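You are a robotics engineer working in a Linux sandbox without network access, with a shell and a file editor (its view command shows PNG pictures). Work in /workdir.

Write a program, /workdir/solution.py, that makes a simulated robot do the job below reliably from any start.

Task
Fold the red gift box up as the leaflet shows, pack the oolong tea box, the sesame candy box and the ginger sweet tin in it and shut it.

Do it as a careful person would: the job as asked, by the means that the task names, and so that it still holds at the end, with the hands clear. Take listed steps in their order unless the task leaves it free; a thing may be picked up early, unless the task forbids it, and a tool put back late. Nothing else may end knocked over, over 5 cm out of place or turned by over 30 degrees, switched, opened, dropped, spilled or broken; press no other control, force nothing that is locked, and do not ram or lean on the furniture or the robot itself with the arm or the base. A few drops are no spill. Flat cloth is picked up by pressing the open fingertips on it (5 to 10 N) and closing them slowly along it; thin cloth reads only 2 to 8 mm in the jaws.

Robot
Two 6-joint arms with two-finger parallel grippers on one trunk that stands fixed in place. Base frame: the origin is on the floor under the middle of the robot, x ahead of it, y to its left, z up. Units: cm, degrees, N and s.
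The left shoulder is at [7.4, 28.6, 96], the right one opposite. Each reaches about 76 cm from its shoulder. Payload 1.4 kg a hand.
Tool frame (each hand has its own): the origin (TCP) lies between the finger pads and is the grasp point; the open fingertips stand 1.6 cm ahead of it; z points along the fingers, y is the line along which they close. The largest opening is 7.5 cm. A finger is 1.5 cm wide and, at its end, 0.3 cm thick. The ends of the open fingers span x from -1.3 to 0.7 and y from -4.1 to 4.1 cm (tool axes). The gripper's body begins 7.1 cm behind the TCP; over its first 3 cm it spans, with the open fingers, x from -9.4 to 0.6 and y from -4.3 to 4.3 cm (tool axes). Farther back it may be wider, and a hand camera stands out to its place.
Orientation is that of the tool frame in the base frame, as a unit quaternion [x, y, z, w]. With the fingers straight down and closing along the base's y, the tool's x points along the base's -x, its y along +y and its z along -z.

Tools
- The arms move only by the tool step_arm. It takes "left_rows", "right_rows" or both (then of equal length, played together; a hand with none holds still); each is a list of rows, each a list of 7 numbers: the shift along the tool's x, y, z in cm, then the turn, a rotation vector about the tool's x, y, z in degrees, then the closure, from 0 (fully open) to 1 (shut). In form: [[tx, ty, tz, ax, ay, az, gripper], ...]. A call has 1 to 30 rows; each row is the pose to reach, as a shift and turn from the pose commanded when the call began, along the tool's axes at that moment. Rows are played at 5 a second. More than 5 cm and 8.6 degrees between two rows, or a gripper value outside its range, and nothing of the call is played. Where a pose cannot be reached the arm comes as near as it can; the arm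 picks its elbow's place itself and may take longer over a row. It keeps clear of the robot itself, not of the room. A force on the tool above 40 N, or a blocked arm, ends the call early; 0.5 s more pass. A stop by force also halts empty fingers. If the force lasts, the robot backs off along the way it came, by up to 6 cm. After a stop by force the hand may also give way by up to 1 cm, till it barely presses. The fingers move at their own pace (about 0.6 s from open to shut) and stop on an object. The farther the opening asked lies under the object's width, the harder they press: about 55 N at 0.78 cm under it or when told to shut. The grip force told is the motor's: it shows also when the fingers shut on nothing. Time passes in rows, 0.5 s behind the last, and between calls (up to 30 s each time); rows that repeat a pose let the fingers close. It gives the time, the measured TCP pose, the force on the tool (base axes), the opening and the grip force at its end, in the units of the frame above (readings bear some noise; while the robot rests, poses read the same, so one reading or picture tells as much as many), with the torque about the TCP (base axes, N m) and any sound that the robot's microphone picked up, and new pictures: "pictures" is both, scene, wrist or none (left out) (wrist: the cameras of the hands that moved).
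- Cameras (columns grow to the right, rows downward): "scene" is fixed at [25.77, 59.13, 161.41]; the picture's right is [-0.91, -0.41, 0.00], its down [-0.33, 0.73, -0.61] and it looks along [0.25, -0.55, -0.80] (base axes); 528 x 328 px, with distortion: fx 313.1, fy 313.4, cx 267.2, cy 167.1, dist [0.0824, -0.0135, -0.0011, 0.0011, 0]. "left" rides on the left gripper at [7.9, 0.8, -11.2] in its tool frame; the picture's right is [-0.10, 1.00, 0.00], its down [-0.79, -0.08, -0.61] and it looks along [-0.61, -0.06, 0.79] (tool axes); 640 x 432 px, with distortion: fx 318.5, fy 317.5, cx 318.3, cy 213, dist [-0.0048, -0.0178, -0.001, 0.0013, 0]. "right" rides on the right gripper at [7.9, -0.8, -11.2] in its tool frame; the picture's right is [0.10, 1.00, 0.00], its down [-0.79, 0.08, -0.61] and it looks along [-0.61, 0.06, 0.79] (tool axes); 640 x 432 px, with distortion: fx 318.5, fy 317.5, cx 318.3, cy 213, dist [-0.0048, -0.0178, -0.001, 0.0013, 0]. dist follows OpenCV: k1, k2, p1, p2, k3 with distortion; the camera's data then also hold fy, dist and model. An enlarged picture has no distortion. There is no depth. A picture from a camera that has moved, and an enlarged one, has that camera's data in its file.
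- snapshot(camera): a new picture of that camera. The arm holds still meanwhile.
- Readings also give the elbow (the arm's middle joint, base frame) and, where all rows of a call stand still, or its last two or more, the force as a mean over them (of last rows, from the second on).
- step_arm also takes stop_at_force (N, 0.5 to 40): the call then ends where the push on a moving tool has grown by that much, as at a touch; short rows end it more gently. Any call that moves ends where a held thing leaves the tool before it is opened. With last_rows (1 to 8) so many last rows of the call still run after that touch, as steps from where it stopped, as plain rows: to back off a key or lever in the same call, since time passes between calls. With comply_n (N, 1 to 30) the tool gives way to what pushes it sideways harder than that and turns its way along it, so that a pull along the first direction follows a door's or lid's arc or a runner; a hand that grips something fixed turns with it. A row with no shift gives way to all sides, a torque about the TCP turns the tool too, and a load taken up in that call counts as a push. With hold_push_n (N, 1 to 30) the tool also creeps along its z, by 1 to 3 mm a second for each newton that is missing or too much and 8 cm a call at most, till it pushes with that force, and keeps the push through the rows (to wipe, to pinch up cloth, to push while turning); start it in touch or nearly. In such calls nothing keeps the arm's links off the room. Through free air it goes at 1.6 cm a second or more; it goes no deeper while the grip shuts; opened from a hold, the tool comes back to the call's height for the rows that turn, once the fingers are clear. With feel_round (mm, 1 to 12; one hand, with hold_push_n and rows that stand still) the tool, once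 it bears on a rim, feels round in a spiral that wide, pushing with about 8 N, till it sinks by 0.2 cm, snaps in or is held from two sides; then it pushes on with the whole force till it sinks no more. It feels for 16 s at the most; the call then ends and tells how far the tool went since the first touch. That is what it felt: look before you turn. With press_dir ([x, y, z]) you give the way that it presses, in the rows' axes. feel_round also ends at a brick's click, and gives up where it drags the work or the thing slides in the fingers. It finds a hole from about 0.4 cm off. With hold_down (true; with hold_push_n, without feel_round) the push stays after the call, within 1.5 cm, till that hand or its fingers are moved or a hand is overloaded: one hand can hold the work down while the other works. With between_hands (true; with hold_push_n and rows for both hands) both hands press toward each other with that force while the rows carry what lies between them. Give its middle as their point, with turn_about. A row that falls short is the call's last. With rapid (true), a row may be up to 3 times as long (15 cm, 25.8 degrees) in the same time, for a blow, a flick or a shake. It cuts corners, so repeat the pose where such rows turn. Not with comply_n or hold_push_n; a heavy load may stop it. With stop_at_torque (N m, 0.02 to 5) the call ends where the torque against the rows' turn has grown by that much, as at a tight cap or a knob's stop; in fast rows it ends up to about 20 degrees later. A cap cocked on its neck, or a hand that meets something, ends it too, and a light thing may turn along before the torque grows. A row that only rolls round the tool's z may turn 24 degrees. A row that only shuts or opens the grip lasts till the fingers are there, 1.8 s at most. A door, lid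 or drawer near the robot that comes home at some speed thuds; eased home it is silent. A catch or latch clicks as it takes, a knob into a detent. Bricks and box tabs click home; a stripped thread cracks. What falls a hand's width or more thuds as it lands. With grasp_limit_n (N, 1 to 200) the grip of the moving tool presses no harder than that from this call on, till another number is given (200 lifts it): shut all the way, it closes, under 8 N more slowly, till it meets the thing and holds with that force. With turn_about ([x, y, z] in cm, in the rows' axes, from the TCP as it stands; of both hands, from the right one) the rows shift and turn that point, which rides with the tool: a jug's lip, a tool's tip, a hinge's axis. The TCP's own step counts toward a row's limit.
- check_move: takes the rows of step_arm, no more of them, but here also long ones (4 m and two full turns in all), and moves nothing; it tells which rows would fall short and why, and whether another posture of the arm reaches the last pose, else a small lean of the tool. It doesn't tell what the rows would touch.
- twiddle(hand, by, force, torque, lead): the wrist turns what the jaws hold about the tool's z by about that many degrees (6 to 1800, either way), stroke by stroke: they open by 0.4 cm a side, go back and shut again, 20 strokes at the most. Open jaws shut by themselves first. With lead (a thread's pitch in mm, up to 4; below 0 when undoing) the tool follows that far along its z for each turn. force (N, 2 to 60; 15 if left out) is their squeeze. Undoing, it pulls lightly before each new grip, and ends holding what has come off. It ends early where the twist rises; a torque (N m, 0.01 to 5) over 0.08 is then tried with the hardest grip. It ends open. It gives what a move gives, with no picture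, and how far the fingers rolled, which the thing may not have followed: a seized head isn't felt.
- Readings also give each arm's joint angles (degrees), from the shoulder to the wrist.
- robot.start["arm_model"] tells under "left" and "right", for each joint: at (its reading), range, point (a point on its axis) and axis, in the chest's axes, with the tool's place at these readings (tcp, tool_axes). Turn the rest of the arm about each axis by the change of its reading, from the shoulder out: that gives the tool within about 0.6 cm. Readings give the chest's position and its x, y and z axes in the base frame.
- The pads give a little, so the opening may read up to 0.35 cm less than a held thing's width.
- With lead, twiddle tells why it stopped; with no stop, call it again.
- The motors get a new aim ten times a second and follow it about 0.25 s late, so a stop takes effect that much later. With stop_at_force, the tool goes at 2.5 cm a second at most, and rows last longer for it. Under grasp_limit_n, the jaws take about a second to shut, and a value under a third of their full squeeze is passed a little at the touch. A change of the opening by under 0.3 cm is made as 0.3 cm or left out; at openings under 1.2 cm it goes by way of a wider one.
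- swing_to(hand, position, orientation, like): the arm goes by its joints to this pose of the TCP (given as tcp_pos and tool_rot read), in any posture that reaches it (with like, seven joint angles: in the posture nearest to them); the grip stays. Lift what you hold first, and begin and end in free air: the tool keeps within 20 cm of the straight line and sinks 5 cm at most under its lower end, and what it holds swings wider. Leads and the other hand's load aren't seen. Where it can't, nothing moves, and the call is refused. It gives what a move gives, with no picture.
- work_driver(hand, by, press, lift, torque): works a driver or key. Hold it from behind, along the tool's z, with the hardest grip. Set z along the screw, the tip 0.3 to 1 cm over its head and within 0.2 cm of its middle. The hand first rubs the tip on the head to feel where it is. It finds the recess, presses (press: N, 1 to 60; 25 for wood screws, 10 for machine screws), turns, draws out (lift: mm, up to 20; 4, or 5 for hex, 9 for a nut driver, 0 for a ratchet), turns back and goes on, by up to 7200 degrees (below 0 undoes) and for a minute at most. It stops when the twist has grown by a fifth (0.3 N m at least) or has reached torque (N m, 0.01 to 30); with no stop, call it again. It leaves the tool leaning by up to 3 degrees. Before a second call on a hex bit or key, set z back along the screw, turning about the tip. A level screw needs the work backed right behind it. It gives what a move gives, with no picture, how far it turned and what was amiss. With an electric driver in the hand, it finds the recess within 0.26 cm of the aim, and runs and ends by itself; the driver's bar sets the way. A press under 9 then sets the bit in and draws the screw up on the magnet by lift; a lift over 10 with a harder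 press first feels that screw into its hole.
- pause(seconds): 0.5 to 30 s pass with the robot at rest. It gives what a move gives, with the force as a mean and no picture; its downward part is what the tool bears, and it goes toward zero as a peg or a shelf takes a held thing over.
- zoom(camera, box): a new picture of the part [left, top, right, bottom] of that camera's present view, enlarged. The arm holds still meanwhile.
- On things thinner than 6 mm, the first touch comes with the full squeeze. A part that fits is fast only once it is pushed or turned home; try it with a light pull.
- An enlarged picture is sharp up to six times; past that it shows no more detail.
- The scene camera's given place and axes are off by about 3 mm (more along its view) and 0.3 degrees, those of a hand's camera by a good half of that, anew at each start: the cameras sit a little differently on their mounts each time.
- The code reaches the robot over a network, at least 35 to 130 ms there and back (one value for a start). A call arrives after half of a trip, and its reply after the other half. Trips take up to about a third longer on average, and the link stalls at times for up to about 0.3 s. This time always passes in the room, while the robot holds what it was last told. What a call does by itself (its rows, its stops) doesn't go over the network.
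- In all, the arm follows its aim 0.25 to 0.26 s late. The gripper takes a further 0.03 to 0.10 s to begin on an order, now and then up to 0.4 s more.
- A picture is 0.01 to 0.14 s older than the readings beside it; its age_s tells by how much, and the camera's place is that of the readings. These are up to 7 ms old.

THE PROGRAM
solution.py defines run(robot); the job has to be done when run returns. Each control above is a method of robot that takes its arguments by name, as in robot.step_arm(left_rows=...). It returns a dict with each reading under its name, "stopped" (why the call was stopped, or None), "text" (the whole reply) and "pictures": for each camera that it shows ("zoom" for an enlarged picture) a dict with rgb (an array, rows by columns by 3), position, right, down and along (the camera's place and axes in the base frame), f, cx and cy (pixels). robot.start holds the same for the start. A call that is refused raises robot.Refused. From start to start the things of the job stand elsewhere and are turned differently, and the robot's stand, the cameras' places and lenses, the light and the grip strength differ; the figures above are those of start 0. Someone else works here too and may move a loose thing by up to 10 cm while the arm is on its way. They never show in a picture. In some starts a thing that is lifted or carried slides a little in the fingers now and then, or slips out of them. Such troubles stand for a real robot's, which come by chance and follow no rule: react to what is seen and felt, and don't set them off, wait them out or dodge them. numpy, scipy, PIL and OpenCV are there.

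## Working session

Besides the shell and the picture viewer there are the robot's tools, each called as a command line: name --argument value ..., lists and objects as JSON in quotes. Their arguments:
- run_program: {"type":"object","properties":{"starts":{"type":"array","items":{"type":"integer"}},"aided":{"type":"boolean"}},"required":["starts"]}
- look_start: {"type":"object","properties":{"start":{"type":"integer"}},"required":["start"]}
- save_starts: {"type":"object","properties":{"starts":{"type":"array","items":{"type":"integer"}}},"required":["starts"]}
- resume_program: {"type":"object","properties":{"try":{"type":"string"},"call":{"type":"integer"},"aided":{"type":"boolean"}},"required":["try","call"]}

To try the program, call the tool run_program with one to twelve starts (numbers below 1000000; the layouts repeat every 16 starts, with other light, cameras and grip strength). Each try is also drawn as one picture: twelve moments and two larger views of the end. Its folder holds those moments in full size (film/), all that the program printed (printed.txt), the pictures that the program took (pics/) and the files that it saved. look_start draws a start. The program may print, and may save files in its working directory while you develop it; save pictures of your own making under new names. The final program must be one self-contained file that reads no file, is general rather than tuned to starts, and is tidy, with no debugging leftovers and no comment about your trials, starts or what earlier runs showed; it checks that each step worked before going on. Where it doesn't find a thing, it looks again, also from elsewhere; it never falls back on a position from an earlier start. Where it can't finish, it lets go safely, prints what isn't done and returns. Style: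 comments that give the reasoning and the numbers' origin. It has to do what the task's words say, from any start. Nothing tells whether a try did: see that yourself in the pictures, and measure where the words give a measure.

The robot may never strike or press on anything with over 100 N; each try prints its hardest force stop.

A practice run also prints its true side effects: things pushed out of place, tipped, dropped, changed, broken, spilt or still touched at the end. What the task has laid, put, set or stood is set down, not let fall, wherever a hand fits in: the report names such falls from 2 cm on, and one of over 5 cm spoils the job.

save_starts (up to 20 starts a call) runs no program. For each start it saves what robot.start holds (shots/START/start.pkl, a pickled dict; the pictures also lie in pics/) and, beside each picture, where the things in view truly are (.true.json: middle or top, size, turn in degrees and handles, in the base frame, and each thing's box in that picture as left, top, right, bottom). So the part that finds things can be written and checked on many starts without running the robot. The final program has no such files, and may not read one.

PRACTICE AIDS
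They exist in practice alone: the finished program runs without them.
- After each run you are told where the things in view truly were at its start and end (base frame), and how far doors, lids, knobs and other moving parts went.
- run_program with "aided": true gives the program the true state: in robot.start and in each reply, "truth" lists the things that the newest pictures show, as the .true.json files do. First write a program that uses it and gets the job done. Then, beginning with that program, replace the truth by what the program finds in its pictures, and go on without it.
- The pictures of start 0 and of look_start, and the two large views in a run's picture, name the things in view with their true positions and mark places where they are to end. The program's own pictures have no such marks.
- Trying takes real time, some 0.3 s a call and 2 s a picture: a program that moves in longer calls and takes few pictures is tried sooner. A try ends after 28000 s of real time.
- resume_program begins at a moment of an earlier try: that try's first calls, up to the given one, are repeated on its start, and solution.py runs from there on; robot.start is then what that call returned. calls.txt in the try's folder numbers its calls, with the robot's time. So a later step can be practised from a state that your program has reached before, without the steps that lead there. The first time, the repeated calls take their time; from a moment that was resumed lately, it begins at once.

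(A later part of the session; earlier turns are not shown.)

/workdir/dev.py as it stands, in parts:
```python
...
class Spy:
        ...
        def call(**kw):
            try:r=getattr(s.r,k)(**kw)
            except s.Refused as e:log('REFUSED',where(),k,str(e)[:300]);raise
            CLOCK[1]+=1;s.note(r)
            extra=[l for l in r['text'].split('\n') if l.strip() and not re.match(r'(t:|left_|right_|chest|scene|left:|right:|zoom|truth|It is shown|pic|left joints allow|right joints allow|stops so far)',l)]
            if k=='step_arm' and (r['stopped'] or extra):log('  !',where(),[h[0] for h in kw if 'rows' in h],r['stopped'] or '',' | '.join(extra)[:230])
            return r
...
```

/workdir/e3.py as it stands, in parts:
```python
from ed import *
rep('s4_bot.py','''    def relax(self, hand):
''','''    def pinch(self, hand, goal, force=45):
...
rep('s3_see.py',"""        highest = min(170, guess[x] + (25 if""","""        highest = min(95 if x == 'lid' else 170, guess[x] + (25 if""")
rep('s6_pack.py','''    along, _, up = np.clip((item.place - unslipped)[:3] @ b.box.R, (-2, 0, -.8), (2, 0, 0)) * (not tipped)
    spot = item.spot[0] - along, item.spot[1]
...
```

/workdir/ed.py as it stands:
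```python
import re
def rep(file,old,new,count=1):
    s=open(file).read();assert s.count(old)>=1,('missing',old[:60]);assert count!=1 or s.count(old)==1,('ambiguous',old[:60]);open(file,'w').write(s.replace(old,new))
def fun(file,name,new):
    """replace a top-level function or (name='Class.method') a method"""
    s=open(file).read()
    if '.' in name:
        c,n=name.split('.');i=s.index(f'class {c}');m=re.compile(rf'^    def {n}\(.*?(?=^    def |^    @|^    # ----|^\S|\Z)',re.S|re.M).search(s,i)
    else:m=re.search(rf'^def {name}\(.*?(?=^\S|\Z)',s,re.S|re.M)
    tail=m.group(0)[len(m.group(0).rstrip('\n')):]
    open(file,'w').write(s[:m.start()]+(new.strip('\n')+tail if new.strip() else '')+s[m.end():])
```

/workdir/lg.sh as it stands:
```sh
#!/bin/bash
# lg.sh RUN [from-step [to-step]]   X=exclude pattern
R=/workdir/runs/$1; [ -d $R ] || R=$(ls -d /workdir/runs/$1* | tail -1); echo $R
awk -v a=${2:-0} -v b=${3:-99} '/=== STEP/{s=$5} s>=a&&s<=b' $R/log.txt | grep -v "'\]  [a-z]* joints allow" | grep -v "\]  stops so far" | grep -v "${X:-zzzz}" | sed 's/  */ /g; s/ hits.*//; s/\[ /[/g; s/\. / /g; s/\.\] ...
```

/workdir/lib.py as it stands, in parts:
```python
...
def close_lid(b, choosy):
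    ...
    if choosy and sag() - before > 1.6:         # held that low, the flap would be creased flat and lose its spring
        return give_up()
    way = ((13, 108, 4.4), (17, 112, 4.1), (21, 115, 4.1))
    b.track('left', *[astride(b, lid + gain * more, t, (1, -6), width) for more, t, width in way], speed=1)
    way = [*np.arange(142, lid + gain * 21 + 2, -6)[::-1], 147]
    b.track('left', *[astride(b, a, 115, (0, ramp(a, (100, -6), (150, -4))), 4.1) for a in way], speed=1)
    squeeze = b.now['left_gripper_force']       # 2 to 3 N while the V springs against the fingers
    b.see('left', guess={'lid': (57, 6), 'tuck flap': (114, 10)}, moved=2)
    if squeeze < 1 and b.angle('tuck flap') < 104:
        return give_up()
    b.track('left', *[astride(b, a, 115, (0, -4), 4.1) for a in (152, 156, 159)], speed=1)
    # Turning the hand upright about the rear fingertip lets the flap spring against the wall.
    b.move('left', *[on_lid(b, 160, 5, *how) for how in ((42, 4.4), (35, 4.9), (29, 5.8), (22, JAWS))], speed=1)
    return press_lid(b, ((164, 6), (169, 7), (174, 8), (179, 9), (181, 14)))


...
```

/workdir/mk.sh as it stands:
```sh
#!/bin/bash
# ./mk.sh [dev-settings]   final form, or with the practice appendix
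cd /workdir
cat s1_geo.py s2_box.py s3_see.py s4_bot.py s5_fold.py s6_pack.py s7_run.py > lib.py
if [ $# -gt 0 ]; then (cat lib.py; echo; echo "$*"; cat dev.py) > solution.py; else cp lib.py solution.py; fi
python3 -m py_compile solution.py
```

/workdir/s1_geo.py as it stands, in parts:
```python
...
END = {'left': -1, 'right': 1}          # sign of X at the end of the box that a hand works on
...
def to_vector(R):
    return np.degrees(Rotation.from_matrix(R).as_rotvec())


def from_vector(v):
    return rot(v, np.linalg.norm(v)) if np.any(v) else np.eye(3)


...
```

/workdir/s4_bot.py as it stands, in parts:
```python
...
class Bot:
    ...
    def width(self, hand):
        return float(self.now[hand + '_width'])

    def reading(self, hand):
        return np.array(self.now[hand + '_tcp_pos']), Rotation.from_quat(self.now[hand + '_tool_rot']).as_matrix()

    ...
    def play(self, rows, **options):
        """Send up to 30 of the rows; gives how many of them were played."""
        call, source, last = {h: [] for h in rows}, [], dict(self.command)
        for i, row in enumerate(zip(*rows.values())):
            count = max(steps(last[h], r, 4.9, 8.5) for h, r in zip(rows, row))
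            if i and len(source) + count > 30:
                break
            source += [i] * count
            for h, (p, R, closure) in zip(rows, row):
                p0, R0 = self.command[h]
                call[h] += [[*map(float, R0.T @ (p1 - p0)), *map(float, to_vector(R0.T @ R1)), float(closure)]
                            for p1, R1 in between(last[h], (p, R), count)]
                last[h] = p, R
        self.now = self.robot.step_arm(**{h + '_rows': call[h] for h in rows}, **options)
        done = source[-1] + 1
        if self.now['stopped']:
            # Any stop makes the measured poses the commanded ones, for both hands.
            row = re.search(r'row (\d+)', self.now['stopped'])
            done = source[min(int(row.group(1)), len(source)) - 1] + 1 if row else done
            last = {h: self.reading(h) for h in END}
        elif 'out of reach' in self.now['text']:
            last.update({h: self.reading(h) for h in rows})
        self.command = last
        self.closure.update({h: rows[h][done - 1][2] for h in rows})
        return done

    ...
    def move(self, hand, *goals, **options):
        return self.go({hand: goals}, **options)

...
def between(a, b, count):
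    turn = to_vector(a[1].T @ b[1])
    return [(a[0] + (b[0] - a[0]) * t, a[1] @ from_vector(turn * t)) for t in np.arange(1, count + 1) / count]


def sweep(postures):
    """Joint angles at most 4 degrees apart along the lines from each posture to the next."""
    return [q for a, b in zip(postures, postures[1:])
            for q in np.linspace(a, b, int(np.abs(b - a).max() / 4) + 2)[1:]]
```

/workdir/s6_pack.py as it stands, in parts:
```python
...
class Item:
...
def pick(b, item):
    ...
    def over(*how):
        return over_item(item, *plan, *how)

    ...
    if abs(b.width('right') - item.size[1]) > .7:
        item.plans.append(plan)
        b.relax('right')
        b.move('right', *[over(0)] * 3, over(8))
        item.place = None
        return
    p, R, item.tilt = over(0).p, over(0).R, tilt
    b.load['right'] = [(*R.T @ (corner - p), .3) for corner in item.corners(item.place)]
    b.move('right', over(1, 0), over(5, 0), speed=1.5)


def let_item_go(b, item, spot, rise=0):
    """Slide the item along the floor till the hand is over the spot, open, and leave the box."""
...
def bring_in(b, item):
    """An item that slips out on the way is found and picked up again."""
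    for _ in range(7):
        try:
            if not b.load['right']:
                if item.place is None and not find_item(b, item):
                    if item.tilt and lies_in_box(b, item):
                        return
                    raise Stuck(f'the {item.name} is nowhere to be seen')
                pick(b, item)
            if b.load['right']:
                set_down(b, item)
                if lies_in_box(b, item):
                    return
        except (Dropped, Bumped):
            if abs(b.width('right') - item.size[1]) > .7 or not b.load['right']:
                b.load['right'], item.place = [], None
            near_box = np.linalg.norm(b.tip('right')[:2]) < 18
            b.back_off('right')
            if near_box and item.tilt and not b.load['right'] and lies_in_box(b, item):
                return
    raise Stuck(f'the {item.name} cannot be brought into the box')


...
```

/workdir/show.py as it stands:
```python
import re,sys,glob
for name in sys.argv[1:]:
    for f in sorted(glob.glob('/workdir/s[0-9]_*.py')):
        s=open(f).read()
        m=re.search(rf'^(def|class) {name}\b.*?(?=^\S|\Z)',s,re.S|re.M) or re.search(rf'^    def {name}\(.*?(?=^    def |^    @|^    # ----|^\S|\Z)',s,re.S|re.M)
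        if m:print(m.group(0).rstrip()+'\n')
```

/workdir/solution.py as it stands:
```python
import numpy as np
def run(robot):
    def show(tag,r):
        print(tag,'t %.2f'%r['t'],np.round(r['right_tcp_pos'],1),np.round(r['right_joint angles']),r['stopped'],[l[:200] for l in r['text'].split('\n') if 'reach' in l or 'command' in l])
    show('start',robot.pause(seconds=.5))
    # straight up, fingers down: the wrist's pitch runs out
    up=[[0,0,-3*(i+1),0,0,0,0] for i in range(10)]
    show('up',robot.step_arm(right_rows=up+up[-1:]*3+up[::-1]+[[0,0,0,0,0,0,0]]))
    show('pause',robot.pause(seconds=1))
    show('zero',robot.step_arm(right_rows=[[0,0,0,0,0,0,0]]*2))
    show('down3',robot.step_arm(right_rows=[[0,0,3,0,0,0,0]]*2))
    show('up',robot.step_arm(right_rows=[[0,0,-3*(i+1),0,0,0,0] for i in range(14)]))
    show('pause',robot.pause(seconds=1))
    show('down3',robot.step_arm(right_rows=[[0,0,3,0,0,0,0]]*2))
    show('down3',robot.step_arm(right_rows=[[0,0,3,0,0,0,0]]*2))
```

run_program --starts '[128]' --aided true

```text
start 128: the program ran to its end; ended at 10 s after 9 calls; force stops 0; side effects: none; picture: runs/090_start128/film.png
truly, at the start (base frame, cm): red gift box middle [48.0, 7.3, 74.1], turned -5.0 degrees; oolong tea box middle [54.4, -26.2, 75.5], turned 125.0 degrees; red gift box inside top [48.1, 7.7, 74.3], turned -5.0 degrees; sesame candy box middle [48.2, -30.6, 75.3], turned 125.0 degrees; ginger sweet tin middle [41.9, -35.1, 75.3], turned 125.0 degrees; red gift box left inner wall middle [27.0, 9.4, 74.1], turned to 0.0 degrees (shut 90.0, open 0.0); red gift box left wall top middle [30.6, 9.0, 74.1], turned to 0.0 degrees (shut 90.0, open 0.0); red gift box left front ear middle [34.3, -1.1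, 74.1], turned to -0.0 degrees (shut 90.0, open 0.0); red gift box left outer wall middle [34.4, 8.7, 74.1], turned to 0.0 degrees (shut 90.0, open 0.0); red gift box left back ear middle [36.2, 18.2, 74.1], turned to 0.0 degrees (shut 90.0, open 0.0); gift tray middle [48.2, -30.6, 74.7], turned 125.0 degrees; red gift box front wall middle [47.1, -2.4, 74.1], turned to 0.0 degrees (shut 90.0, open 0.0); red gift box back wall middle [49.0, 17.1, 74.1], turned to -0.0 degrees (shut 90.0, open 0.0); red gift box left lid wing middle [38.2, 27.9, 74.1], turned to 0.0 degrees (shut 90.0, open 0.0); red gift box lid middle [49.9, 26.7, 74.1], turned to 0.0 degrees (shut 90.0, open 0.0); red gift box right front ear middle [59.9, -3.5, 74.1], turned to -0.0 degrees (shut 90.0, open 0.0)
truly, at the end (base frame, cm): red gift box middle [48.0, 7.3, 74.1], turned -5.0 degrees; oolong tea box middle [54.4, -26.2, 75.5], turned 125.0 degrees; red gift box inside top [48.1, 7.7, 74.3], turned -5.0 degrees; sesame candy box middle [48.2, -30.6, 75.3], turned 125.0 degrees; ginger sweet tin middle [41.9, -35.1, 75.3], turned 125.0 degrees; red gift box left inner wall middle [27.0, 9.4, 74.1], turned to 0.0 degrees (shut 90.0, open 0.0); red gift box left wall top middle [30.6, 9.0, 74.1], turned to 0.0 degrees (shut 90.0, open 0.0); red gift box left front ear middle [34.3, -1.1, 74.1], turned to -0.0 degrees (shut 90.0, open 0.0); red gift box left outer wall middle [34.4, 8.7, 74.1], turned to 0.0 degrees (shut 90.0, open 0.0); red gift box left back ear middle [36.2, 18.2, 74.1], turned to 0.0 degrees (shut 90.0, open 0.0); gift tray middle [48.2, -30.6, 74.7], turned 125.0 degrees; red gift box front wall middle [47.1, -2.4, 74.1], turned to 0.0 degrees (shut 90.0, open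 0.0); red gift box back wall middle [49.0, 17.1, 74.1], turned to -0.0 degrees (shut 90.0, open 0.0); red gift box left lid wing middle [38.2, 27.9, 74.1], turned to 0.0 degrees (shut 90.0, open 0.0); red gift box lid middle [49.9, 26.7, 74.1], turned to 0.0 degrees (shut 90.0, open 0.0); red gift box right front ear middle [59.9, -3.5, 74.1], turned to -0.0 degrees (shut 90.0, open 0.0)
truly, parts that move: red gift box left inner wall turns from 90 (shut) to 0 (open) degrees: 0 at the start, 0 to 0 on the way, 0 at the end; red gift box left wall top turns from 90 (shut) to 0 (open) degrees: 0 at the start, 0 to 0 on the way, 0 at the end; red gift box left front ear turns from 90 (shut) to 0 (open) degrees: -0 at the start, -0 to -0 on the way, -0 at the end; red gift box left outer wall turns from 90 (shut) to 0 (open) degrees: 0 at the start, 0 to 0 on the way, 0 at the end; red gift box left back ear turns from 90 (shut) to 0 (open) degrees: 0 at the start, 0 to 0 on the way, 0 at the end; red gift box front wall turns from 90 (shut) to 0 (open) degrees: 0 at the start, 0 to 0 on the way, 0 at the end; red gift box back wall turns from 90 (shut) to 0 (open) degrees: -0 at the start, -0 to -0 on the way, -0 at the end; red gift box left lid wing turns from 90 (shut) to 0 (open) degrees: 0 at the start, 0 to 0 on the way, 0 at the end
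start t 1.10 [ 30.4 -25.1 100.1] [10.  4.  0. 95. 80. 90.  9.] None []
up t 2.00 [ 30.3 -25.1 103.4] [10.  5.  0. 87. 88. 90.  9.] None ['right hand out of reach, approached as far as the arm can: row 2 (row 2: joint 4 at its end (1 is at the shoulder); short by 2.6 cm and 0.0 degrees)']
pause t 3.60 [ 30.3 -25.1 103.4] [ 9.  5.  0. 87. 88. 90.  9.] None []
zero t 4.50 [ 30.3 -25.1 103.4] [ 9.  5.  0. 87. 88. 90.  9.] None []
down3 t 5.50 [ 30.5 -25.1 100.5] [10.  5.  0. 94. 81. 90.  9.] None []
up t 6.40 [ 30.4 -25.2 103.4] [ 9.  5.  0. 87. 88. 90.  9.] None ['right hand out of reach, approached as far as the arm can: row 2 (row 2: joint 4 at its end (1 is at the shoulder); short by 3.1 cm and 0.0 degrees)']
pause t 7.90 [ 30.4 -25.2 103.4] [ 9.  5.  0. 87. 88. 90.  9.] None []
down3 t 8.90 [ 30.5 -25.2 100.4] [ 9.  5.  0. 94. 81. 90.  9.] None []
down3 t 9.80 [ 30.5 -25.1  97.5] [  9.   4.   0. 101.  74.  90.   9.] None []
```

```bash
cd /workdir && python3 show.py between steps; python3 - <<'EOF'
from ed import *
rep('s4_bot.py',"""        call, source, last = {h: [] for h in rows}, [], dict(self.command)
""","""        call, poses, source, last = {h: [] for h in rows}, {h: [] for h in rows}, [], dict(self.command)
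""")
rep('s4_bot.py',"""                p0, R0 = self.command[h]
                call[h] += [[*map(float, R0.T @ (p1 - p0)), *map(float, to_vector(R0.T @ R1)), float(closure)]
                            for p1, R1 in between(last[h], (p, R), count)]
""","""                p0, R0 = self.command[h]
                poses[h] += between(last[h], (p, R), count)
                call[h] += [[*map(float, R0.T @ (p1 - p0)), *map(float, to_vector(R0.T @ R1)), float(closure)]
                            for p1, R1 in poses[h][-count:]]
""")
rep('s4_bot.py',"""        done = source[-1] + 1
        if self.now['stopped']:
            # Any stop makes the measured poses the commanded ones, for both hands.
            row = re.search(r'row (\\d+)', self.now['stopped'])
            done = source[min(int(row.group(1)), len(source)) - 1] + 1 if row else done
            last = {h: self.reading(h) for h in END}
        elif 'out of reach' in self.now['text']:
            last.update({h: self.reading(h) for h in rows})
        self.command = last
""","""        # A call ends at a stop, or at the first row that is out of reach.
        unreached = re.findall(r'(left|right) hand out of reach(.*)', self.now['text'])
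        ended = re.search(r'row (\\d+)', self.now['stopped'] or ' '.join(text for _, text in unreached))
        row = min(int(ended.group(1)), len(source)) - 1 if ended else -1
        done = source[row] + 1
        self.command = {**self.command, **{h: poses[h][row] for h in rows}}
        for h, text in unreached:
            short = re.search(r'short by ([\\d.]+) cm and ([\\d.]+) deg', text)
            self.command[h] = nearer(self.command[h], self.reading(h), *map(float, short.groups() if short else (99, 99)))
        if self.now['stopped']:     # any stop makes the measured poses the commanded ones, for both hands
            self.command = {h: self.reading(h) for h in END}
""")
rep('s4_bot.py',"def sweep(postures):",'''def nearer(a, b, cm, degrees):
    """Pose a, shifted and turned by at most so much toward pose b."""
    shift, turn = b[0] - a[0], to_vector(b[1] @ a[1].T)
    shift, turn = (v * min(1, most / (np.linalg.norm(v) + 1e-9)) for v, most in ((shift, cm), (turn, degrees)))
    return a[0] + shift, from_vector(turn) @ a[1]


def sweep(postures):''')
rep('s6_pack.py',"""    b.move('right', over(1, 0), over(5, 0), speed=1.5)
""","""    b.move('right', over(1, 0), over(5, 0), speed=1.5)
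    if b.width('right') < item.size[1] - 1:
        raise Dropped
""")
EOF
sed -n 121,152p s4_bot.py; grep -n "class Dropped" -B6 -A4 s4_bot.py s1_geo.py
```

```text
def between(a, b, count):
    turn = to_vector(a[1].T @ b[1])
    return [(a[0] + (b[0] - a[0]) * t, a[1] @ from_vector(turn * t)) for t in np.arange(1, count + 1) / count]

def steps(a, b, speed, turn):
    """Into how many rows the way from pose a to pose b has to be cut."""
    ratio = max(np.linalg.norm(b[0] - a[0]) / speed, np.linalg.norm(to_vector(a[1].T @ b[1])) / turn)
    return max(1, int(np.ceil(ratio)))

    def play(self, rows, **options):
        """Send up to 30 of the rows; gives how many of them were played."""
        call, poses, source, last = {h: [] for h in rows}, {h: [] for h in rows}, [], dict(self.command)
        for i, row in enumerate(zip(*rows.values())):
            count = max(steps(last[h], r, 4.9, 8.5) for h, r in zip(rows, row))
            if i and len(source) + count > 30:
                break
            source += [i] * count
            for h, (p, R, closure) in zip(rows, row):
                p0, R0 = self.command[h]
                poses[h] += between(last[h], (p, R), count)
                call[h] += [[*map(float, R0.T @ (p1 - p0)), *map(float, to_vector(R0.T @ R1)), float(closure)]
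                            for p1, R1 in poses[h][-count:]]
                last[h] = p, R
        self.now = self.robot.step_arm(**{h + '_rows': call[h] for h in rows}, **options)
        # A call ends at a stop, or at the first row that is out of reach.
        unreached = re.findall(r'(left|right) hand out of reach(.*)', self.now['text'])
        ended = re.search(r'row (\d+)', self.now['stopped'] or ' '.join(text for _, text in unreached))
        row = min(int(ended.group(1)), len(source)) - 1 if ended else -1
        done = source[row] + 1
        self.command = {**self.command, **{h: poses[h][row] for h in rows}}
        for h, text in unreached:
            short = re.search(r'short by ([\d.]+) cm and ([\d.]+) deg', text)
            self.command[h] = nearer(self.command[h], self.reading(h), *map(float, short.groups() if short else (99, 99)))
        if self.now['stopped']:     # any stop makes the measured poses the commanded ones, for both hands
            self.command = {h: self.reading(h) for h in END}
        self.closure.update({h: rows[h][done - 1][2] for h in rows})
        return done

    def go(self, goals, speed=3., turn=8., **options):
        """Move one or both hands through their lists of goals; gives the replies' text."""
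        rows = {h: self.rows(h, goals[h], speed, turn) for h in goals}
s1_geo.py-31-
s1_geo.py-32-
s1_geo.py-33-class Bumped(Exception):
s1_geo.py-34-    """A move that was ended by force."""
s1_geo.py-35-
s1_geo.py-36-
s1_geo.py:37:class Dropped(Exception):
s1_geo.py-38-    """A carried thing has left the fingers."""
s1_geo.py-39-
s1_geo.py-40-
s1_geo.py-41-# ------------------------------------------------------------------------------------- geometry
```

```bash
cd /workdir && sed -i 's/    for _ in range(7):\n        try/X/' s6_pack.py && python3 - <<'EOF'
from ed import *
rep('s6_pack.py',"""    for _ in range(7):
        try:""","""    for _ in range(10):
        try:""")
EOF
N=99 W=170 X=" go " ./lg.sh 089_start126 3 5 | cut -c1-170; N=99 W=170 X=" go " ./lg.sh 089_start127 6 7 | cut -c1-170; python3 show.py end_wall
```

```text
/workdir/runs/089_start126
307  === STEP 3 end_ears right real 649
307  place end_ears:2136 [42.5 22 -89 ]
311  see __init__:1344 [44.4 13.9 -0.1] err [-0.3 0.3 0 ] front=73(74)
317  see hold:1423 [42 22.7 -87.5] err [0 0.1 -0.4]
322  see stroke:1811 [41.9 22.7 -87.8] err [-0 0.1 0.3] Rbackear=-42(-42)
341  see stroke:1818 [41.1 24.6 -85.2] err [0.1 -0.1 -0.1] tilt 1 front=81(85) back=91(115) Rbackear=32(13) Router=0(-5)
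347  see stroke:1834 [40.6 24.3 -87.9] err [-0 0 0.1] back=94(94) Rbackear=-1(1)
352  see stroke:1811 [40.6 24.3 -87.9] err [0 0 0.2] Rbackear=0(1)
371  see stroke:1818 [40.6 24.3 -88 ] err [-0 -0 0] back=82(83) Rbackear=141(141)
371  learn stroke:1818 right
375  see stroke:1826 [40.6 24.3 -88 ] err [-0 -0.1 0 ] back=82(83) Rbackear=151(155)
375  learn stroke:1826 right
382  see stroke:1834 [40.6 24.3 -88 ] err [0 0 0.1] back=82(82) Rbackear=93(94)
387  see stroke:1811 [40.6 24.3 -88.1] err [0 0 0] Rfrontear=-5(-6)
407  see stroke:1818 [40.6 24.2 -88.1] err [-0.1 0 0 ] Rfrontear=142(143)
412  see stroke:1826 [40.6 24.2 -88.1] err [-0.1 0 -0 ] Rfrontear=149(153)
417  see stroke:1826 [40.6 24.2 -88.1] err [-0.1 0 -0 ] Rfrontear=153(156)
424  see stroke:1834 [40.7 24.2 -88.2] err [-0 0.1 -0.1] Rfrontear=96(93)
424  === STEP 4 end_wall right real 927
429  see lift_side:1941 [40.7 24.2 -88.3] err [-0.1 0.1 -0.2]
450  see lift_side:1956 [40.8 24.2 -87.8] err [0.1 -0.1 0.3] Router=3(14) Rwalltop=1(1) Rinner=21(1)
454  see stand_back_wall:1968 [40.8 24.3 -87.8] err [0.1 0 0.3] Rinner=21(1)
464  see stand_back_wall:1973 [41 24.4 -86.5] err [-0 -0 0.6] back=87(87) lid=-18(~-18) Rinner=21(1)
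468  see raise_side:2003 [41 24.4 -86.6] err [-0 -0.1 0.5] Router=3(14) Rinner=21(1)
485  see raise_side:2007 [40.9 24.4 -87 ] err [0 -0.1 0.1] Router=64(64) Rwalltop=6(5) Rinner=4(4)
509  see end_wall:2162 [41.9 22 -89.2] err [0.1 0.1 -0.2] tilt 3 Router=58(53) Rwalltop=13(57) Rinner=47(9)
513  see stand_back_wall:1968 [42 22 -89.1] err [0.1 0.1 -0 ] tilt 3 Rwalltop=11(56) Rinner=46(9)
513  learn stand_back_wall:1968 right
523  see stand_back_wall:1973 [42.1 22.1 -88.5] err [0.1 0.1 0.6] tilt 4 back=89(90) lid=-19(~-15) Louter=0(4) Rwalltop=11(56) Rinner=46(9)
527  see raise_side:2003 [42.1 22 -88.6] err [0.1 0 0.4] tilt 4 Louter=0(4) Router=56(51) Rwalltop=12(56) Rinner=46(9)
538  see raise_side:2007 [42.3 22.4 -89.2] err [0.1 0.1 -0.1] tilt 2 Router=40(41) Rwalltop=8(98) Rinner=108(14)
544  see end_wall:2162 [42.3 22.1 -89.2] err [0.1 0.1 -0.1] tilt 3 Router=49(46) Rwalltop=7(57) Rinner=55(9)
548  see raise_side:2003 [42.4 22 -89.1] err [0 0 0] tilt 3 Rwalltop=8(57) Rinner=56(9)
559  see raise_side:2007 [42.3 22.1 -89.5] err [0.1 0 0.6] tilt 2 Router=47(44) Rwalltop=8(92) Rinner=96(13)
576  see end_wall:2162 [42.9 22.4 -88.8] err [0 0 0.2] tilt 1 Router=51(51) Rwalltop=13(57) Rinner=61(14)
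580  see regrasp_side:2043 [42.8 22.3 -89 ] err [0 0.1 0.1] tilt 1 Rwalltop=13(57) Rinner=60(14)
634  ! click_side:2101 ['r'] heard: click, click
639  === STEP 5 end_ears left real 1579
639  place end_ears:2136 [42.8 12 -89 ]
643  see hold:1423 [42.4 12.4 -88.8] err [-0 0.1 0.3]
652  see __init__:1344 [41.8 12.4 -89.2] err [-0.1 0 -0.1] front=96(90)
656  see hold:1423 [41.9 12.3 -89.5] err [-0.1 0.1 -0.4]
661  see stroke:1811 [41.9 12.4 -89.5] err [-0.1 0.2 -0.4] Lbackear=-44(-42)
684  see stroke:1818 [41.9 12.3 -89.5] err [-0.1 0.1 -0.4] back=88(89) Lbackear=144(144)
684  learn stroke:1818 left
688  see stroke:1826 [41.9 12.3 -89.5] err [-0.1 0.1 -0.4] back=88(89) Lbackear=155(155)
688  learn stroke:1826 left
694  see stroke:1834 [41.9 12.4 -89.6] err [-0.1 0.2 -0.5] back=88(89) Lbackear=93(94)
698  see stroke:1811 [41.9 12.3 -89.5] err [-0.1 0.1 -0.5] Lfrontear=-5(-6)
718  see stroke:1818 [41.9 12.3 -89.6] err [-0.1 0.1 0.5] Lfrontear=156(146)
725  see stroke:1834 [41.9 12.3 -89.5] err [0 0.1 -0.4] Lfrontear=91(87)
/workdir/runs/089_start127
480  === STEP 6 end_wall left real 1302
484  see lift_side:1941 [42.7 11.9 -90.6] err [-0.1 -0.1 -0.4] Lfrontear=96(89)
504  see lift_side:1956 [42.7 11.7 -91 ] err [-0.1 0 0.2] Lfrontear=96(89) Louter=0(0) Lwalltop=2(6) Linner=26(20)
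507  see raise_side:2003 [42.7 11.7 -91.1] err [-0.2 0 0.1] Lfrontear=96(89) Lwalltop=2(6) Linner=25(20)
524  see raise_side:2007 [42.7 11.7 -91.2] err [-0.1 -0 0.1] Lfrontear=96(89) Louter=59(58) Lwalltop=9(13) Linner=31(29)
540  ! close_hem:2077 ['l'] stopped in row 2 (left hand): the held thing left the tool; the commanded pose is now the measured one stopped in row 2 (left hand): the held 
581  ! click_side:2101 ['l'] stopped in row 7 (left hand): the force on the tool passed its limit at 41 N (the readings are from after the stop); the commanded pose is no
590  see end_wall:2162 [43.2 11.5 -92.4] err [-0.2 -0 -0.2] Lbackear=94(90) Lfrontear=96(90) Louter=87(90) Lwalltop=13(75) Linner=72(104)
590  learn end_wall:2162 left
593  see regrasp_side:2043 [43.2 11.5 -92.5] err [-0.2 0 -0.3] Lbackear=94(90) Lfrontear=96(90) Lwalltop=13(75) Linner=72(104)
610  ! click_side:2101 ['l'] heard: click, click
617  === STEP 7 fold_tuck real 1940
626  see __init__:1344 [42.8 11.7 -89.8] err [0.1 -0.1 0.4] front=90(90) lid=-17(-16)
630  see hold:1423 [42.7 11.8 -89.8] err [-0 -0.1 -0.6]
635  see twist_tuck:2180 [42.7 11.8 -89.5] err [-0 -0.1 -0.3] lid=-19(~-16) tuckflap=8(4)
655  see twist_tuck:2191 [42.8 11.7 -90.3] err [-0 -0.1 -0.1] lid=-22(-19) tuckflap=61(56)
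def end_wall(b, hand):
    hinges = side_hinges(hand)
    if hand == 'right':
        b.grip.press(85)
    for push, radius in ((9, 2.5), (10, 2), (11, 2.5), (9, 2), (10, 2.5)):
        if b.angle(*hinges) < 15:
            attempt(b, hand, lift_side, hand, push)
        if b.angle(*hinges) < 15:
            continue
        if b.angle(hinges[0]) < 20 and b.angle(*hinges[1:]) > 48:
            attempt(b, hand, hoist_side, hand)
        if hand == 'right' and b.angle('back wall') < 87.5 and b.angle(*hinges) < 125:
            attempt(b, hand, stand_back_wall, hand)
        if attempt(b, hand, roll_side, hand, radius) and attempt(b, hand, click_side, hand):
            b.box.angles.update(dict.fromkeys(hinges + [hand + ' front ear', hand + ' back ear', 'back wall'], 90.))
            b.park(hand)
            return
        outer, top, inner = (b.angle(name) for name in hinges)
        b.back_off(hand)
        b.see(hand, guess=dict(zip(hinges, ((.6 * max(outer - 10, 0), 25), (top, 15), (.65 * inner, 25)))))
    raise Stuck(f'the tabs of the {hand} wall do not click in')
```

```bash
cd /workdir && ./mk.sh && (python3 dry.py 6 > /tmp/a.txt 2>&1 &  python3 dry.py 13 > /tmp/b.txt 2>&1; wait); cut -c1-200 /tmp/a.txt /tmp/b.txt; cp lib.py old/lib_091.py; ./mk.sh "MODE='vision';FILM=0;WATCH='tuck|lid';FAIL=[1]" && sed -i "s/    if squeeze < 1 and b.angle('tuck flap') < 104:/    if FAIL and FAIL.pop() or squeeze < 1 and b.angle('tuck flap') < 104:/" solution.py && grep -c "FAIL.pop" solution.py
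```

```text
6 calls 547 pics 153 t 1193 cpu 23 drags 3 [45. 13.  0.] [ 42.5  22.  -89. ] [ 42.8  12.  -89. ] [  41.   12. -122.] [ 42.5  12.  -91. ] [ 42.5  12.  -91. ] [ 41.  11. -92.] [(132, 10, -10, 20), (132,
    __init__:1359l trunk-0.2; __init__:1360l trunk-0.2; carry:1393l trunk-0.1; set_down:2579r panel-0.2
13 calls 536 pics 149 t 1181 cpu 22 drags 2 [47. 17. -3.] [ 43.5  23.  -89. ] [ 42.8  12.  -89. ] [  41.   12. -122.] [ 42.5  12.  -91. ] [ 42.5  12.  -91. ] [ 41.  11. -92.] [(-95, 20, -10, 20), (-95
    lift_front:1488r elbow-0.1
1
```

```bash
cd /workdir && tail -n 30 solution.py && wc -l solution.py && cat mk.sh
```

```text
    log('=== STEP',i,step.__name__,*[getattr(x,'name',x) for x in a],'real %.0f'%(time.time()-T0))
    try:_co(b,step,*a)
    except Exception as e:log('FAILED',repr(e)[:200]);raise
_init=Bot.__init__;MODEL=[None];T0=time.time()
def d_init(b,robot):
    global RESUME
    BOT[0]=b
    if not RESUME:MODEL[0]={k:robot.start[k] for k in('arm_model','chest position')};return _init(b,robot)
    import glob
    t=robot.start.get('t') or robot.r.pause(seconds=.5)['t']-.6
    found=[(abs(pickle.load(open(f,'rb'))[-1][0]-t),f) for r in RESUME.split() for f in glob.glob(f'/workdir/runs/{r}*/step*.pkl')]
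    d,f=min(found,key=lambda x:(round(x[0],2),[-ord(c) for c in x[1]]));RESUME=(f,int(re.search(r'step(\d+)',f).group(1)));log('resume',f,'%.2f'%d)
    st,MODEL[0],box,g,goal,tr,ck=pickle.load(open(f,'rb'))
    robot.start={**robot.start,**MODEL[0],'pictures':{'scene':st['scene']}};now=dict(robot.start)
    if 'left_tcp_pos' not in now:robot.start.update(robot.r.pause(seconds=.5));robot.start['pictures']={'scene':st['scene']};ck[1]+=1
    _init(b,robot);b.__dict__.update(st);b.box=box and Box(*box);CLOCK[1]=ck[1]
    for h in END:
        for x in st['seen'][h]:b.offsets[h].add(*x)
    if TRUTH or MODE!='vision':
        for k,v in tr.items():TRUTH.setdefault(k,v)
    if box and 'red gift box' in tr:BIAS[0]=np.clip(b.box.place-true_box(b).place,-1.3,1.3)
    if b.home is None and box:b.home=b.box.place.copy()
    if g:b.grip=Grip.__new__(Grip);b.grip.__dict__.update(g,b=b,box=Box(*g['box']))
    for h,x in goal.items():b.goal[h]=Goal.__new__(Goal);b.goal[h].__dict__.update(x)
Bot.__init__=d_init
_run=run
def run(robot):
    try:_run(Spy(robot))
    except Exception:log(traceback.format_exc()[-900:]);raise
    log('=== END real %.0f'%(time.time()-T0))
2880 solution.py
#!/bin/bash
# ./mk.sh [dev-settings]   final form, or with the practice appendix
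cd /workdir
cat s1_geo.py s2_box.py s3_see.py s4_bot.py s5_fold.py s6_pack.py s7_run.py > lib.py
if [ $# -gt 0 ]; then (cat lib.py; echo; echo "$*"; cat dev.py) > solution.py; else cp lib.py solution.py; fi
python3 -m py_compile solution.py
```

run_program --starts '[129,130,131,132,133,134,135,136,137,138,139,140]' --aided true

```text
start 129: the program ran to its end; ended at 1560 s after 1108 calls; force stops 0; side effects: none; picture: runs/091_start129/film.png
truly, at the start (base frame, cm): red gift box middle [33.3, 17.7, 74.1], turned -101.0 degrees; oolong tea box middle [49.1, -23.4, 75.5], turned 18.0 degrees; red gift box inside top [33.6, 17.6, 74.3], turned -101.0 degrees; sesame candy box middle [46.8, -16.1, 75.3], turned 18.0 degrees; ginger sweet tin middle [44.4, -8.7, 75.3], turned 18.0 degrees; red gift box front wall middle [23.7, 19.6, 74.1], turned to 0.0 degrees (shut 90.0, open 0.0); red gift box right outer wall middle [30.6, 4.2, 74.1], turned to 0.0 degrees (shut 90.0, open 0.0); red gift box right front ear middle [21.3, 6.9, 74.1], turned to -0.0 degrees (shut 90.0, open 0.0); red gift box back wall middle [42.9, 15.8, 74.1], turned to -0.0 degrees (shut 90.0, open 0.0); red gift box right wall top middle [29.9, 0.5, 74.1], turned to 0.0 degrees (shut 90.0, open 0.0); red gift box right back ear middle [40.3, 3.2, 74.1], turned to 0.0 degrees (shut 90.0, open 0.0); red gift box right inner wall middle [29.2, -3.1, 74.1], turned to 0.0 degrees (shut 90.0, open 0.0); red gift box left outer wall middle [35.9, 31.2, 74.1], turned to 0.0 degrees (shut 90.0, open 0.0); red gift box left front ear middle [26.3, 32.2, 74.1], turned to -0.0 degrees (shut 90.0, open 0.0); red gift box left back ear middle [45.2, 28.4, 74.1], turned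 to 0.0 degrees (shut 90.0, open 0.0); red gift box left wall top middle [36.6, 34.8, 74.1], turned to 0.0 degrees (shut 90.0, open 0.0)
truly, at the end (base frame, cm): red gift box middle [52.3, 13.0, 74.1], turned -85.0 degrees; oolong tea box middle [55.3, 14.1, 75.4], turned 94.0 degrees; red gift box inside top [52.7, 13.0, 74.3], turned -85.0 degrees; sesame candy box middle [48.1, 15.5, 75.2], turned 94.0 degrees; ginger sweet tin middle [49.3, 7.1, 75.2], turned 81.0 degrees; red gift box left lid wing middle [51.6, 22.2, 83.6], turned to 89.9 degrees (shut 90.0, open 0.0); red gift box left wall top middle [51.5, 23.0, 81.0], turned to 79.5 degrees (shut 90.0, open 0.0); gift tray middle [46.7, -16.0, 74.7], turned 18.0 degrees; red gift box tuck flap middle [47.0, 12.5, 88.9], turned to 61.9 degrees (shut 90.0, open 0.0); red gift box left outer wall middle [51.4, 23.3, 77.6], turned to 89.7 degrees (shut 90.0, open 0.0); red gift box left inner wall middle [51.5, 22.6, 77.7], turned to 99.8 degrees (shut 90.0, open 0.0); red gift box front wall middle [46.0, 12.4, 77.5], turned to 90.7 degrees (shut 90.0, open 0.0); red gift box lid middle [54.3, 13.2, 85.4], turned to 44.4 degrees (shut 90.0, open 0.0); red gift box back wall middle [58.7, 13.5, 77.6], turned to 90.4 degrees (shut 90.0, open 0.0); red gift box right lid wing middle [53.2, 3.9, 83.6], turned to 91.4 degrees (shut 90.0, open 0.0); red gift box right wall top middle [53.2, 3.0, 81.0], turned to 85.2 degrees (shut 90.0, open 0.0)
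truly, parts that move: red gift box front wall turns from 90 (shut) to 0 (open) degrees: 0 at the start, 0 to 142.1 on the way, 90.7 at the end; red gift box right outer wall turns from 90 (shut) to 0 (open) degrees: 0 at the start, 0 to 90.5 on the way, 89.6 at the end; red gift box right front ear turns from 90 (shut) to 0 (open) degrees: -0 at the start, -14.9 to 166.2 on the way, 89.6 at the end; red gift box back wall turns from 90 (shut) to 0 (open) degrees: -0 at the start, -0 to 159.4 on the way, 90.4 at the end; red gift box right wall top turns from 90 (shut) to 0 (open) degrees: 0 at the start, 0 to 87.4 on the way, 85.2 at the end; red gift box right back ear turns from 90 (shut) to 0 (open) degrees: 0 at the start, -68.5 to 153.4 on the way, 89.6 at the end; red gift box right inner wall turns from 90 (shut) to 0 (open) degrees: 0 at the start, 0 to 133.2 on the way, 94.2 at the end; red gift box left outer wall turns from 90 (shut) to 0 (open) degrees: 0 at the start, 0 to 90.5 on the way, 89.7 at the end
Giving up: the front wall slips out of the fingers. Not done: shut the lid.

start 130: the program ran to its end; ended at 1181 s after 754 calls; force stops 2, the hardest at 42 N; side effects: none; picture: runs/091_start130/film.png
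truly, at the start (base frame, cm): red gift box middle [37.0, 13.0, 74.1], turned -45.0 degrees; oolong tea box middle [40.7, -19.0, 75.5], turned -164.0 degrees; red gift box inside top [37.3, 13.3, 74.3], turned -45.0 degrees; sesame candy box middle [42.8, -26.3, 75.3], turned -164.0 degrees; ginger sweet tin middle [44.9, -33.8, 75.3], turned -164.0 degrees; red gift box front wall middle [30.1, 6.2, 74.1], turned to 0.0 degrees (shut 90.0, open 0.0); red gift box left front ear middle [21.1, 15.4, 74.1], turned to -0.0 degrees (shut 90.0, open 0.0); red gift box right front ear middle [39.2, -2.9, 74.1], turned to -0.0 degrees (shut 90.0, open 0.0); red gift box left outer wall middle [27.4, 22.8, 74.1], turned to 0.0 degrees (shut 90.0, open 0.0); red gift box right outer wall middle [46.7, 3.3, 74.1], turned to 0.0 degrees (shut 90.0, open 0.0); red gift box back wall middle [44.0, 19.9, 74.1], turned to -0.0 degrees (shut 90.0, open 0.0); red gift box left wall top middle [24.7, 25.5, 74.1], turned to 0.0 degrees (shut 90.0, open 0.0); red gift box right wall top middle [49.3, 0.6, 74.1], turned to 0.0 degrees (shut 90.0, open 0.0); red gift box left back ear middle [34.8, 29.0, 74.1], turned to 0.0 degrees (shut 90.0, open 0.0); red gift box right back ear middle [52.9, 10.7, 74.1], turned to 0.0 degrees (shut 90.0, open 0.0); gift tray middle [42.8, -26.3, 74.7], turned -164.0 degrees
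truly, at the end (base frame, cm): red gift box middle [44.7, 9.4, 74.1], turned -93.0 degrees; oolong tea box middle [40.7, -19.0, 75.5], turned -164.0 degrees; red gift box inside top [45.1, 9.4, 74.3], turned -93.0 degrees; sesame candy box middle [42.8, -26.3, 75.3], turned -164.0 degrees; ginger sweet tin middle [44.9, -33.8, 75.3], turned -164.0 degrees; gift tray middle [42.8, -26.3, 74.7], turned -164.0 degrees; red gift box left wall top middle [45.4, 23.9, 79.8], turned to 55.3 degrees (shut 90.0, open 0.0); red gift box left inner wall middle [45.2, 20.5, 80.7], turned to 63.0 degrees (shut 90.0, open 0.0); red gift box left front ear middle [41.5, 19.7, 77.5], turned to 88.3 degrees (shut 90.0, open 0.0); red gift box left outer wall middle [45.3, 21.9, 76.8], turned to 51.5 degrees (shut 90.0, open 0.0); red gift box left lid wing middle [54.1, 20.8, 86.8], turned to -0.0 degrees (shut 90.0, open 0.0); red gift box left back ear middle [48.7, 19.1, 77.5], turned to 93.6 degrees (shut 90.0, open 0.0); red gift box front wall middle [38.2, 9.8, 77.5], turned to 87.7 degrees (shut 90.0, open 0.0); red gift box right wall top middle [44.2, -0.6, 81.0], turned to 86.4 degrees (shut 90.0, open 0.0); red gift box right lid wing middle [53.0, -2.7, 86.8], turned to -0.7 degrees (shut 90.0, open 0.0); red gift box right front ear middle [40.6, -0.4, 77.5], turned to 89.6 degrees (shut 90.0, open 0.0)
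truly, parts that move: red gift box front wall turns from 90 (shut) to 0 (open) degrees: 0 at the start, -0.1 to 143.5 on the way, 87.7 at the end; red gift box left front ear turns from 90 (shut) to 0 (open) degrees: -0 at the start, -19.6 to 147.6 on the way, 88.3 at the end; red gift box right front ear turns from 90 (shut) to 0 (open) degrees: -0 at the start, -19.6 to 145.5 on the way, 89.6 at the end; red gift box left outer wall turns from 90 (shut) to 0 (open) degrees: 0 at the start, 0 to 90.4 on the way, 51.5 at the end; red gift box right outer wall turns from 90 (shut) to 0 (open) degrees: 0 at the start, 0 to 90.5 on the way, 89.6 at the end; red gift box back wall turns from 90 (shut) to 0 (open) degrees: -0 at the start, -0 to 161.7 on the way, 89.4 at the end; red gift box left wall top turns from 90 (shut) to 0 (open) degrees: 0 at the start, 0 to 98.6 on the way, 55.3 at the end; red gift box right wall top turns from 90 (shut) to 0 (open) degrees: 0 at the start, 0 to 87.9 on the way, 86.4 at the end
Giving up: the tabs of the left wall do not click in. Not done: lock the side wall on the left; fold the lid's tuck flap; set the box ready for packing; pack the oolong tea box; pack the sesame candy box; pack the ginger sweet tin; set the things clear of the lid's wings; fold the lid's left wing; fold the lid's right wing; shut the lid.

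start 131: the program ran to its end; ended at 1547 s after 1016 calls; force stops 0; side effects: none; picture: runs/091_start131/film.png
truly, at the start (base frame, cm): red gift box middle [49.9, 13.1, 74.1], turned 10.0 degrees; oolong tea box middle [56.5, -9.6, 75.5], turned 102.0 degrees; red gift box inside top [49.8, 13.5, 74.3], turned 10.0 degrees; sesame candy box middle [49.0, -11.2, 75.3], turned 102.0 degrees; ginger sweet tin middle [41.4, -12.7, 75.3], turned 102.0 degrees; red gift box left back ear middle [35.5, 20.3, 74.1], turned to 0.0 degrees (shut 90.0, open 0.0); red gift box left outer wall middle [36.4, 10.7, 74.1], turned to 0.0 degrees (shut 90.0, open 0.0); red gift box left wall top middle [32.7, 10.0, 74.1], turned to 0.0 degrees (shut 90.0, open 0.0); red gift box left lid wing middle [34.9, 30.2, 74.1], turned to 0.0 degrees (shut 90.0, open 0.0); red gift box left inner wall middle [29.1, 9.3, 74.1], turned to 0.0 degrees (shut 90.0, open 0.0); red gift box back wall middle [48.1, 22.8, 74.1], turned to -0.0 degrees (shut 90.0, open 0.0); gift tray middle [49.0, -11.2, 74.7], turned 102.0 degrees; red gift box lid middle [46.4, 32.2, 74.1], turned to 0.0 degrees (shut 90.0, open 0.0); red gift box left front ear middle [38.9, 1.3, 74.1], turned to -0.0 degrees (shut 90.0, open 0.0); red gift box front wall middle [51.6, 3.5, 74.1], turned to 0.0 degrees (shut 90.0, open 0.0); red gift box tuck flap middle [44.8, 41.4, 74.1], turned to -0.0 degrees (shut 90.0, open 0.0)
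truly, at the end (base frame, cm): red gift box middle [57.2, 28.4, 74.1], turned -78.0 degrees; oolong tea box middle [59.7, 31.0, 75.4], turned 101.0 degrees; sesame candy box middle [52.6, 30.9, 75.2], turned 102.0 degrees; ginger sweet tin middle [54.8, 21.3, 75.2], turned -157.0 degrees; red gift box tuck flap middle [52.0, 27.4, 88.4], turned to 67.7 degrees (shut 90.0, open 0.0); red gift box left lid wing middle [55.4, 37.5, 83.5], turned to 89.0 degrees (shut 90.0, open 0.0); red gift box left wall top middle [55.1, 38.3, 81.0], turned to 88.9 degrees (shut 90.0, open 0.0); red gift box front wall middle [50.9, 27.1, 77.5], turned to 90.7 degrees (shut 90.0, open 0.0); red gift box left outer wall middle [55.0, 38.6, 77.6], turned to 89.6 degrees (shut 90.0, open 0.0); red gift box lid middle [59.1, 28.9, 85.3], turned to 46.1 degrees (shut 90.0, open 0.0); gift tray middle [49.1, -11.1, 74.7], turned 101.0 degrees; red gift box right lid wing middle [59.2, 19.6, 83.5], turned to 92.3 degrees (shut 90.0, open 0.0); red gift box right wall top middle [59.2, 18.6, 81.0], turned to 88.5 degrees (shut 90.0, open 0.0); red gift box back wall middle [63.4, 29.8, 77.6], turned to 89.6 degrees (shut 90.0, open 0.0); red gift box right inner wall middle [59.2, 19.0, 77.6], turned to 90.9 degrees (shut 90.0, open 0.0); red gift box right outer wall middle [59.3, 18.3, 77.6], turned to 89.6 degrees (shut 90.0, open 0.0)
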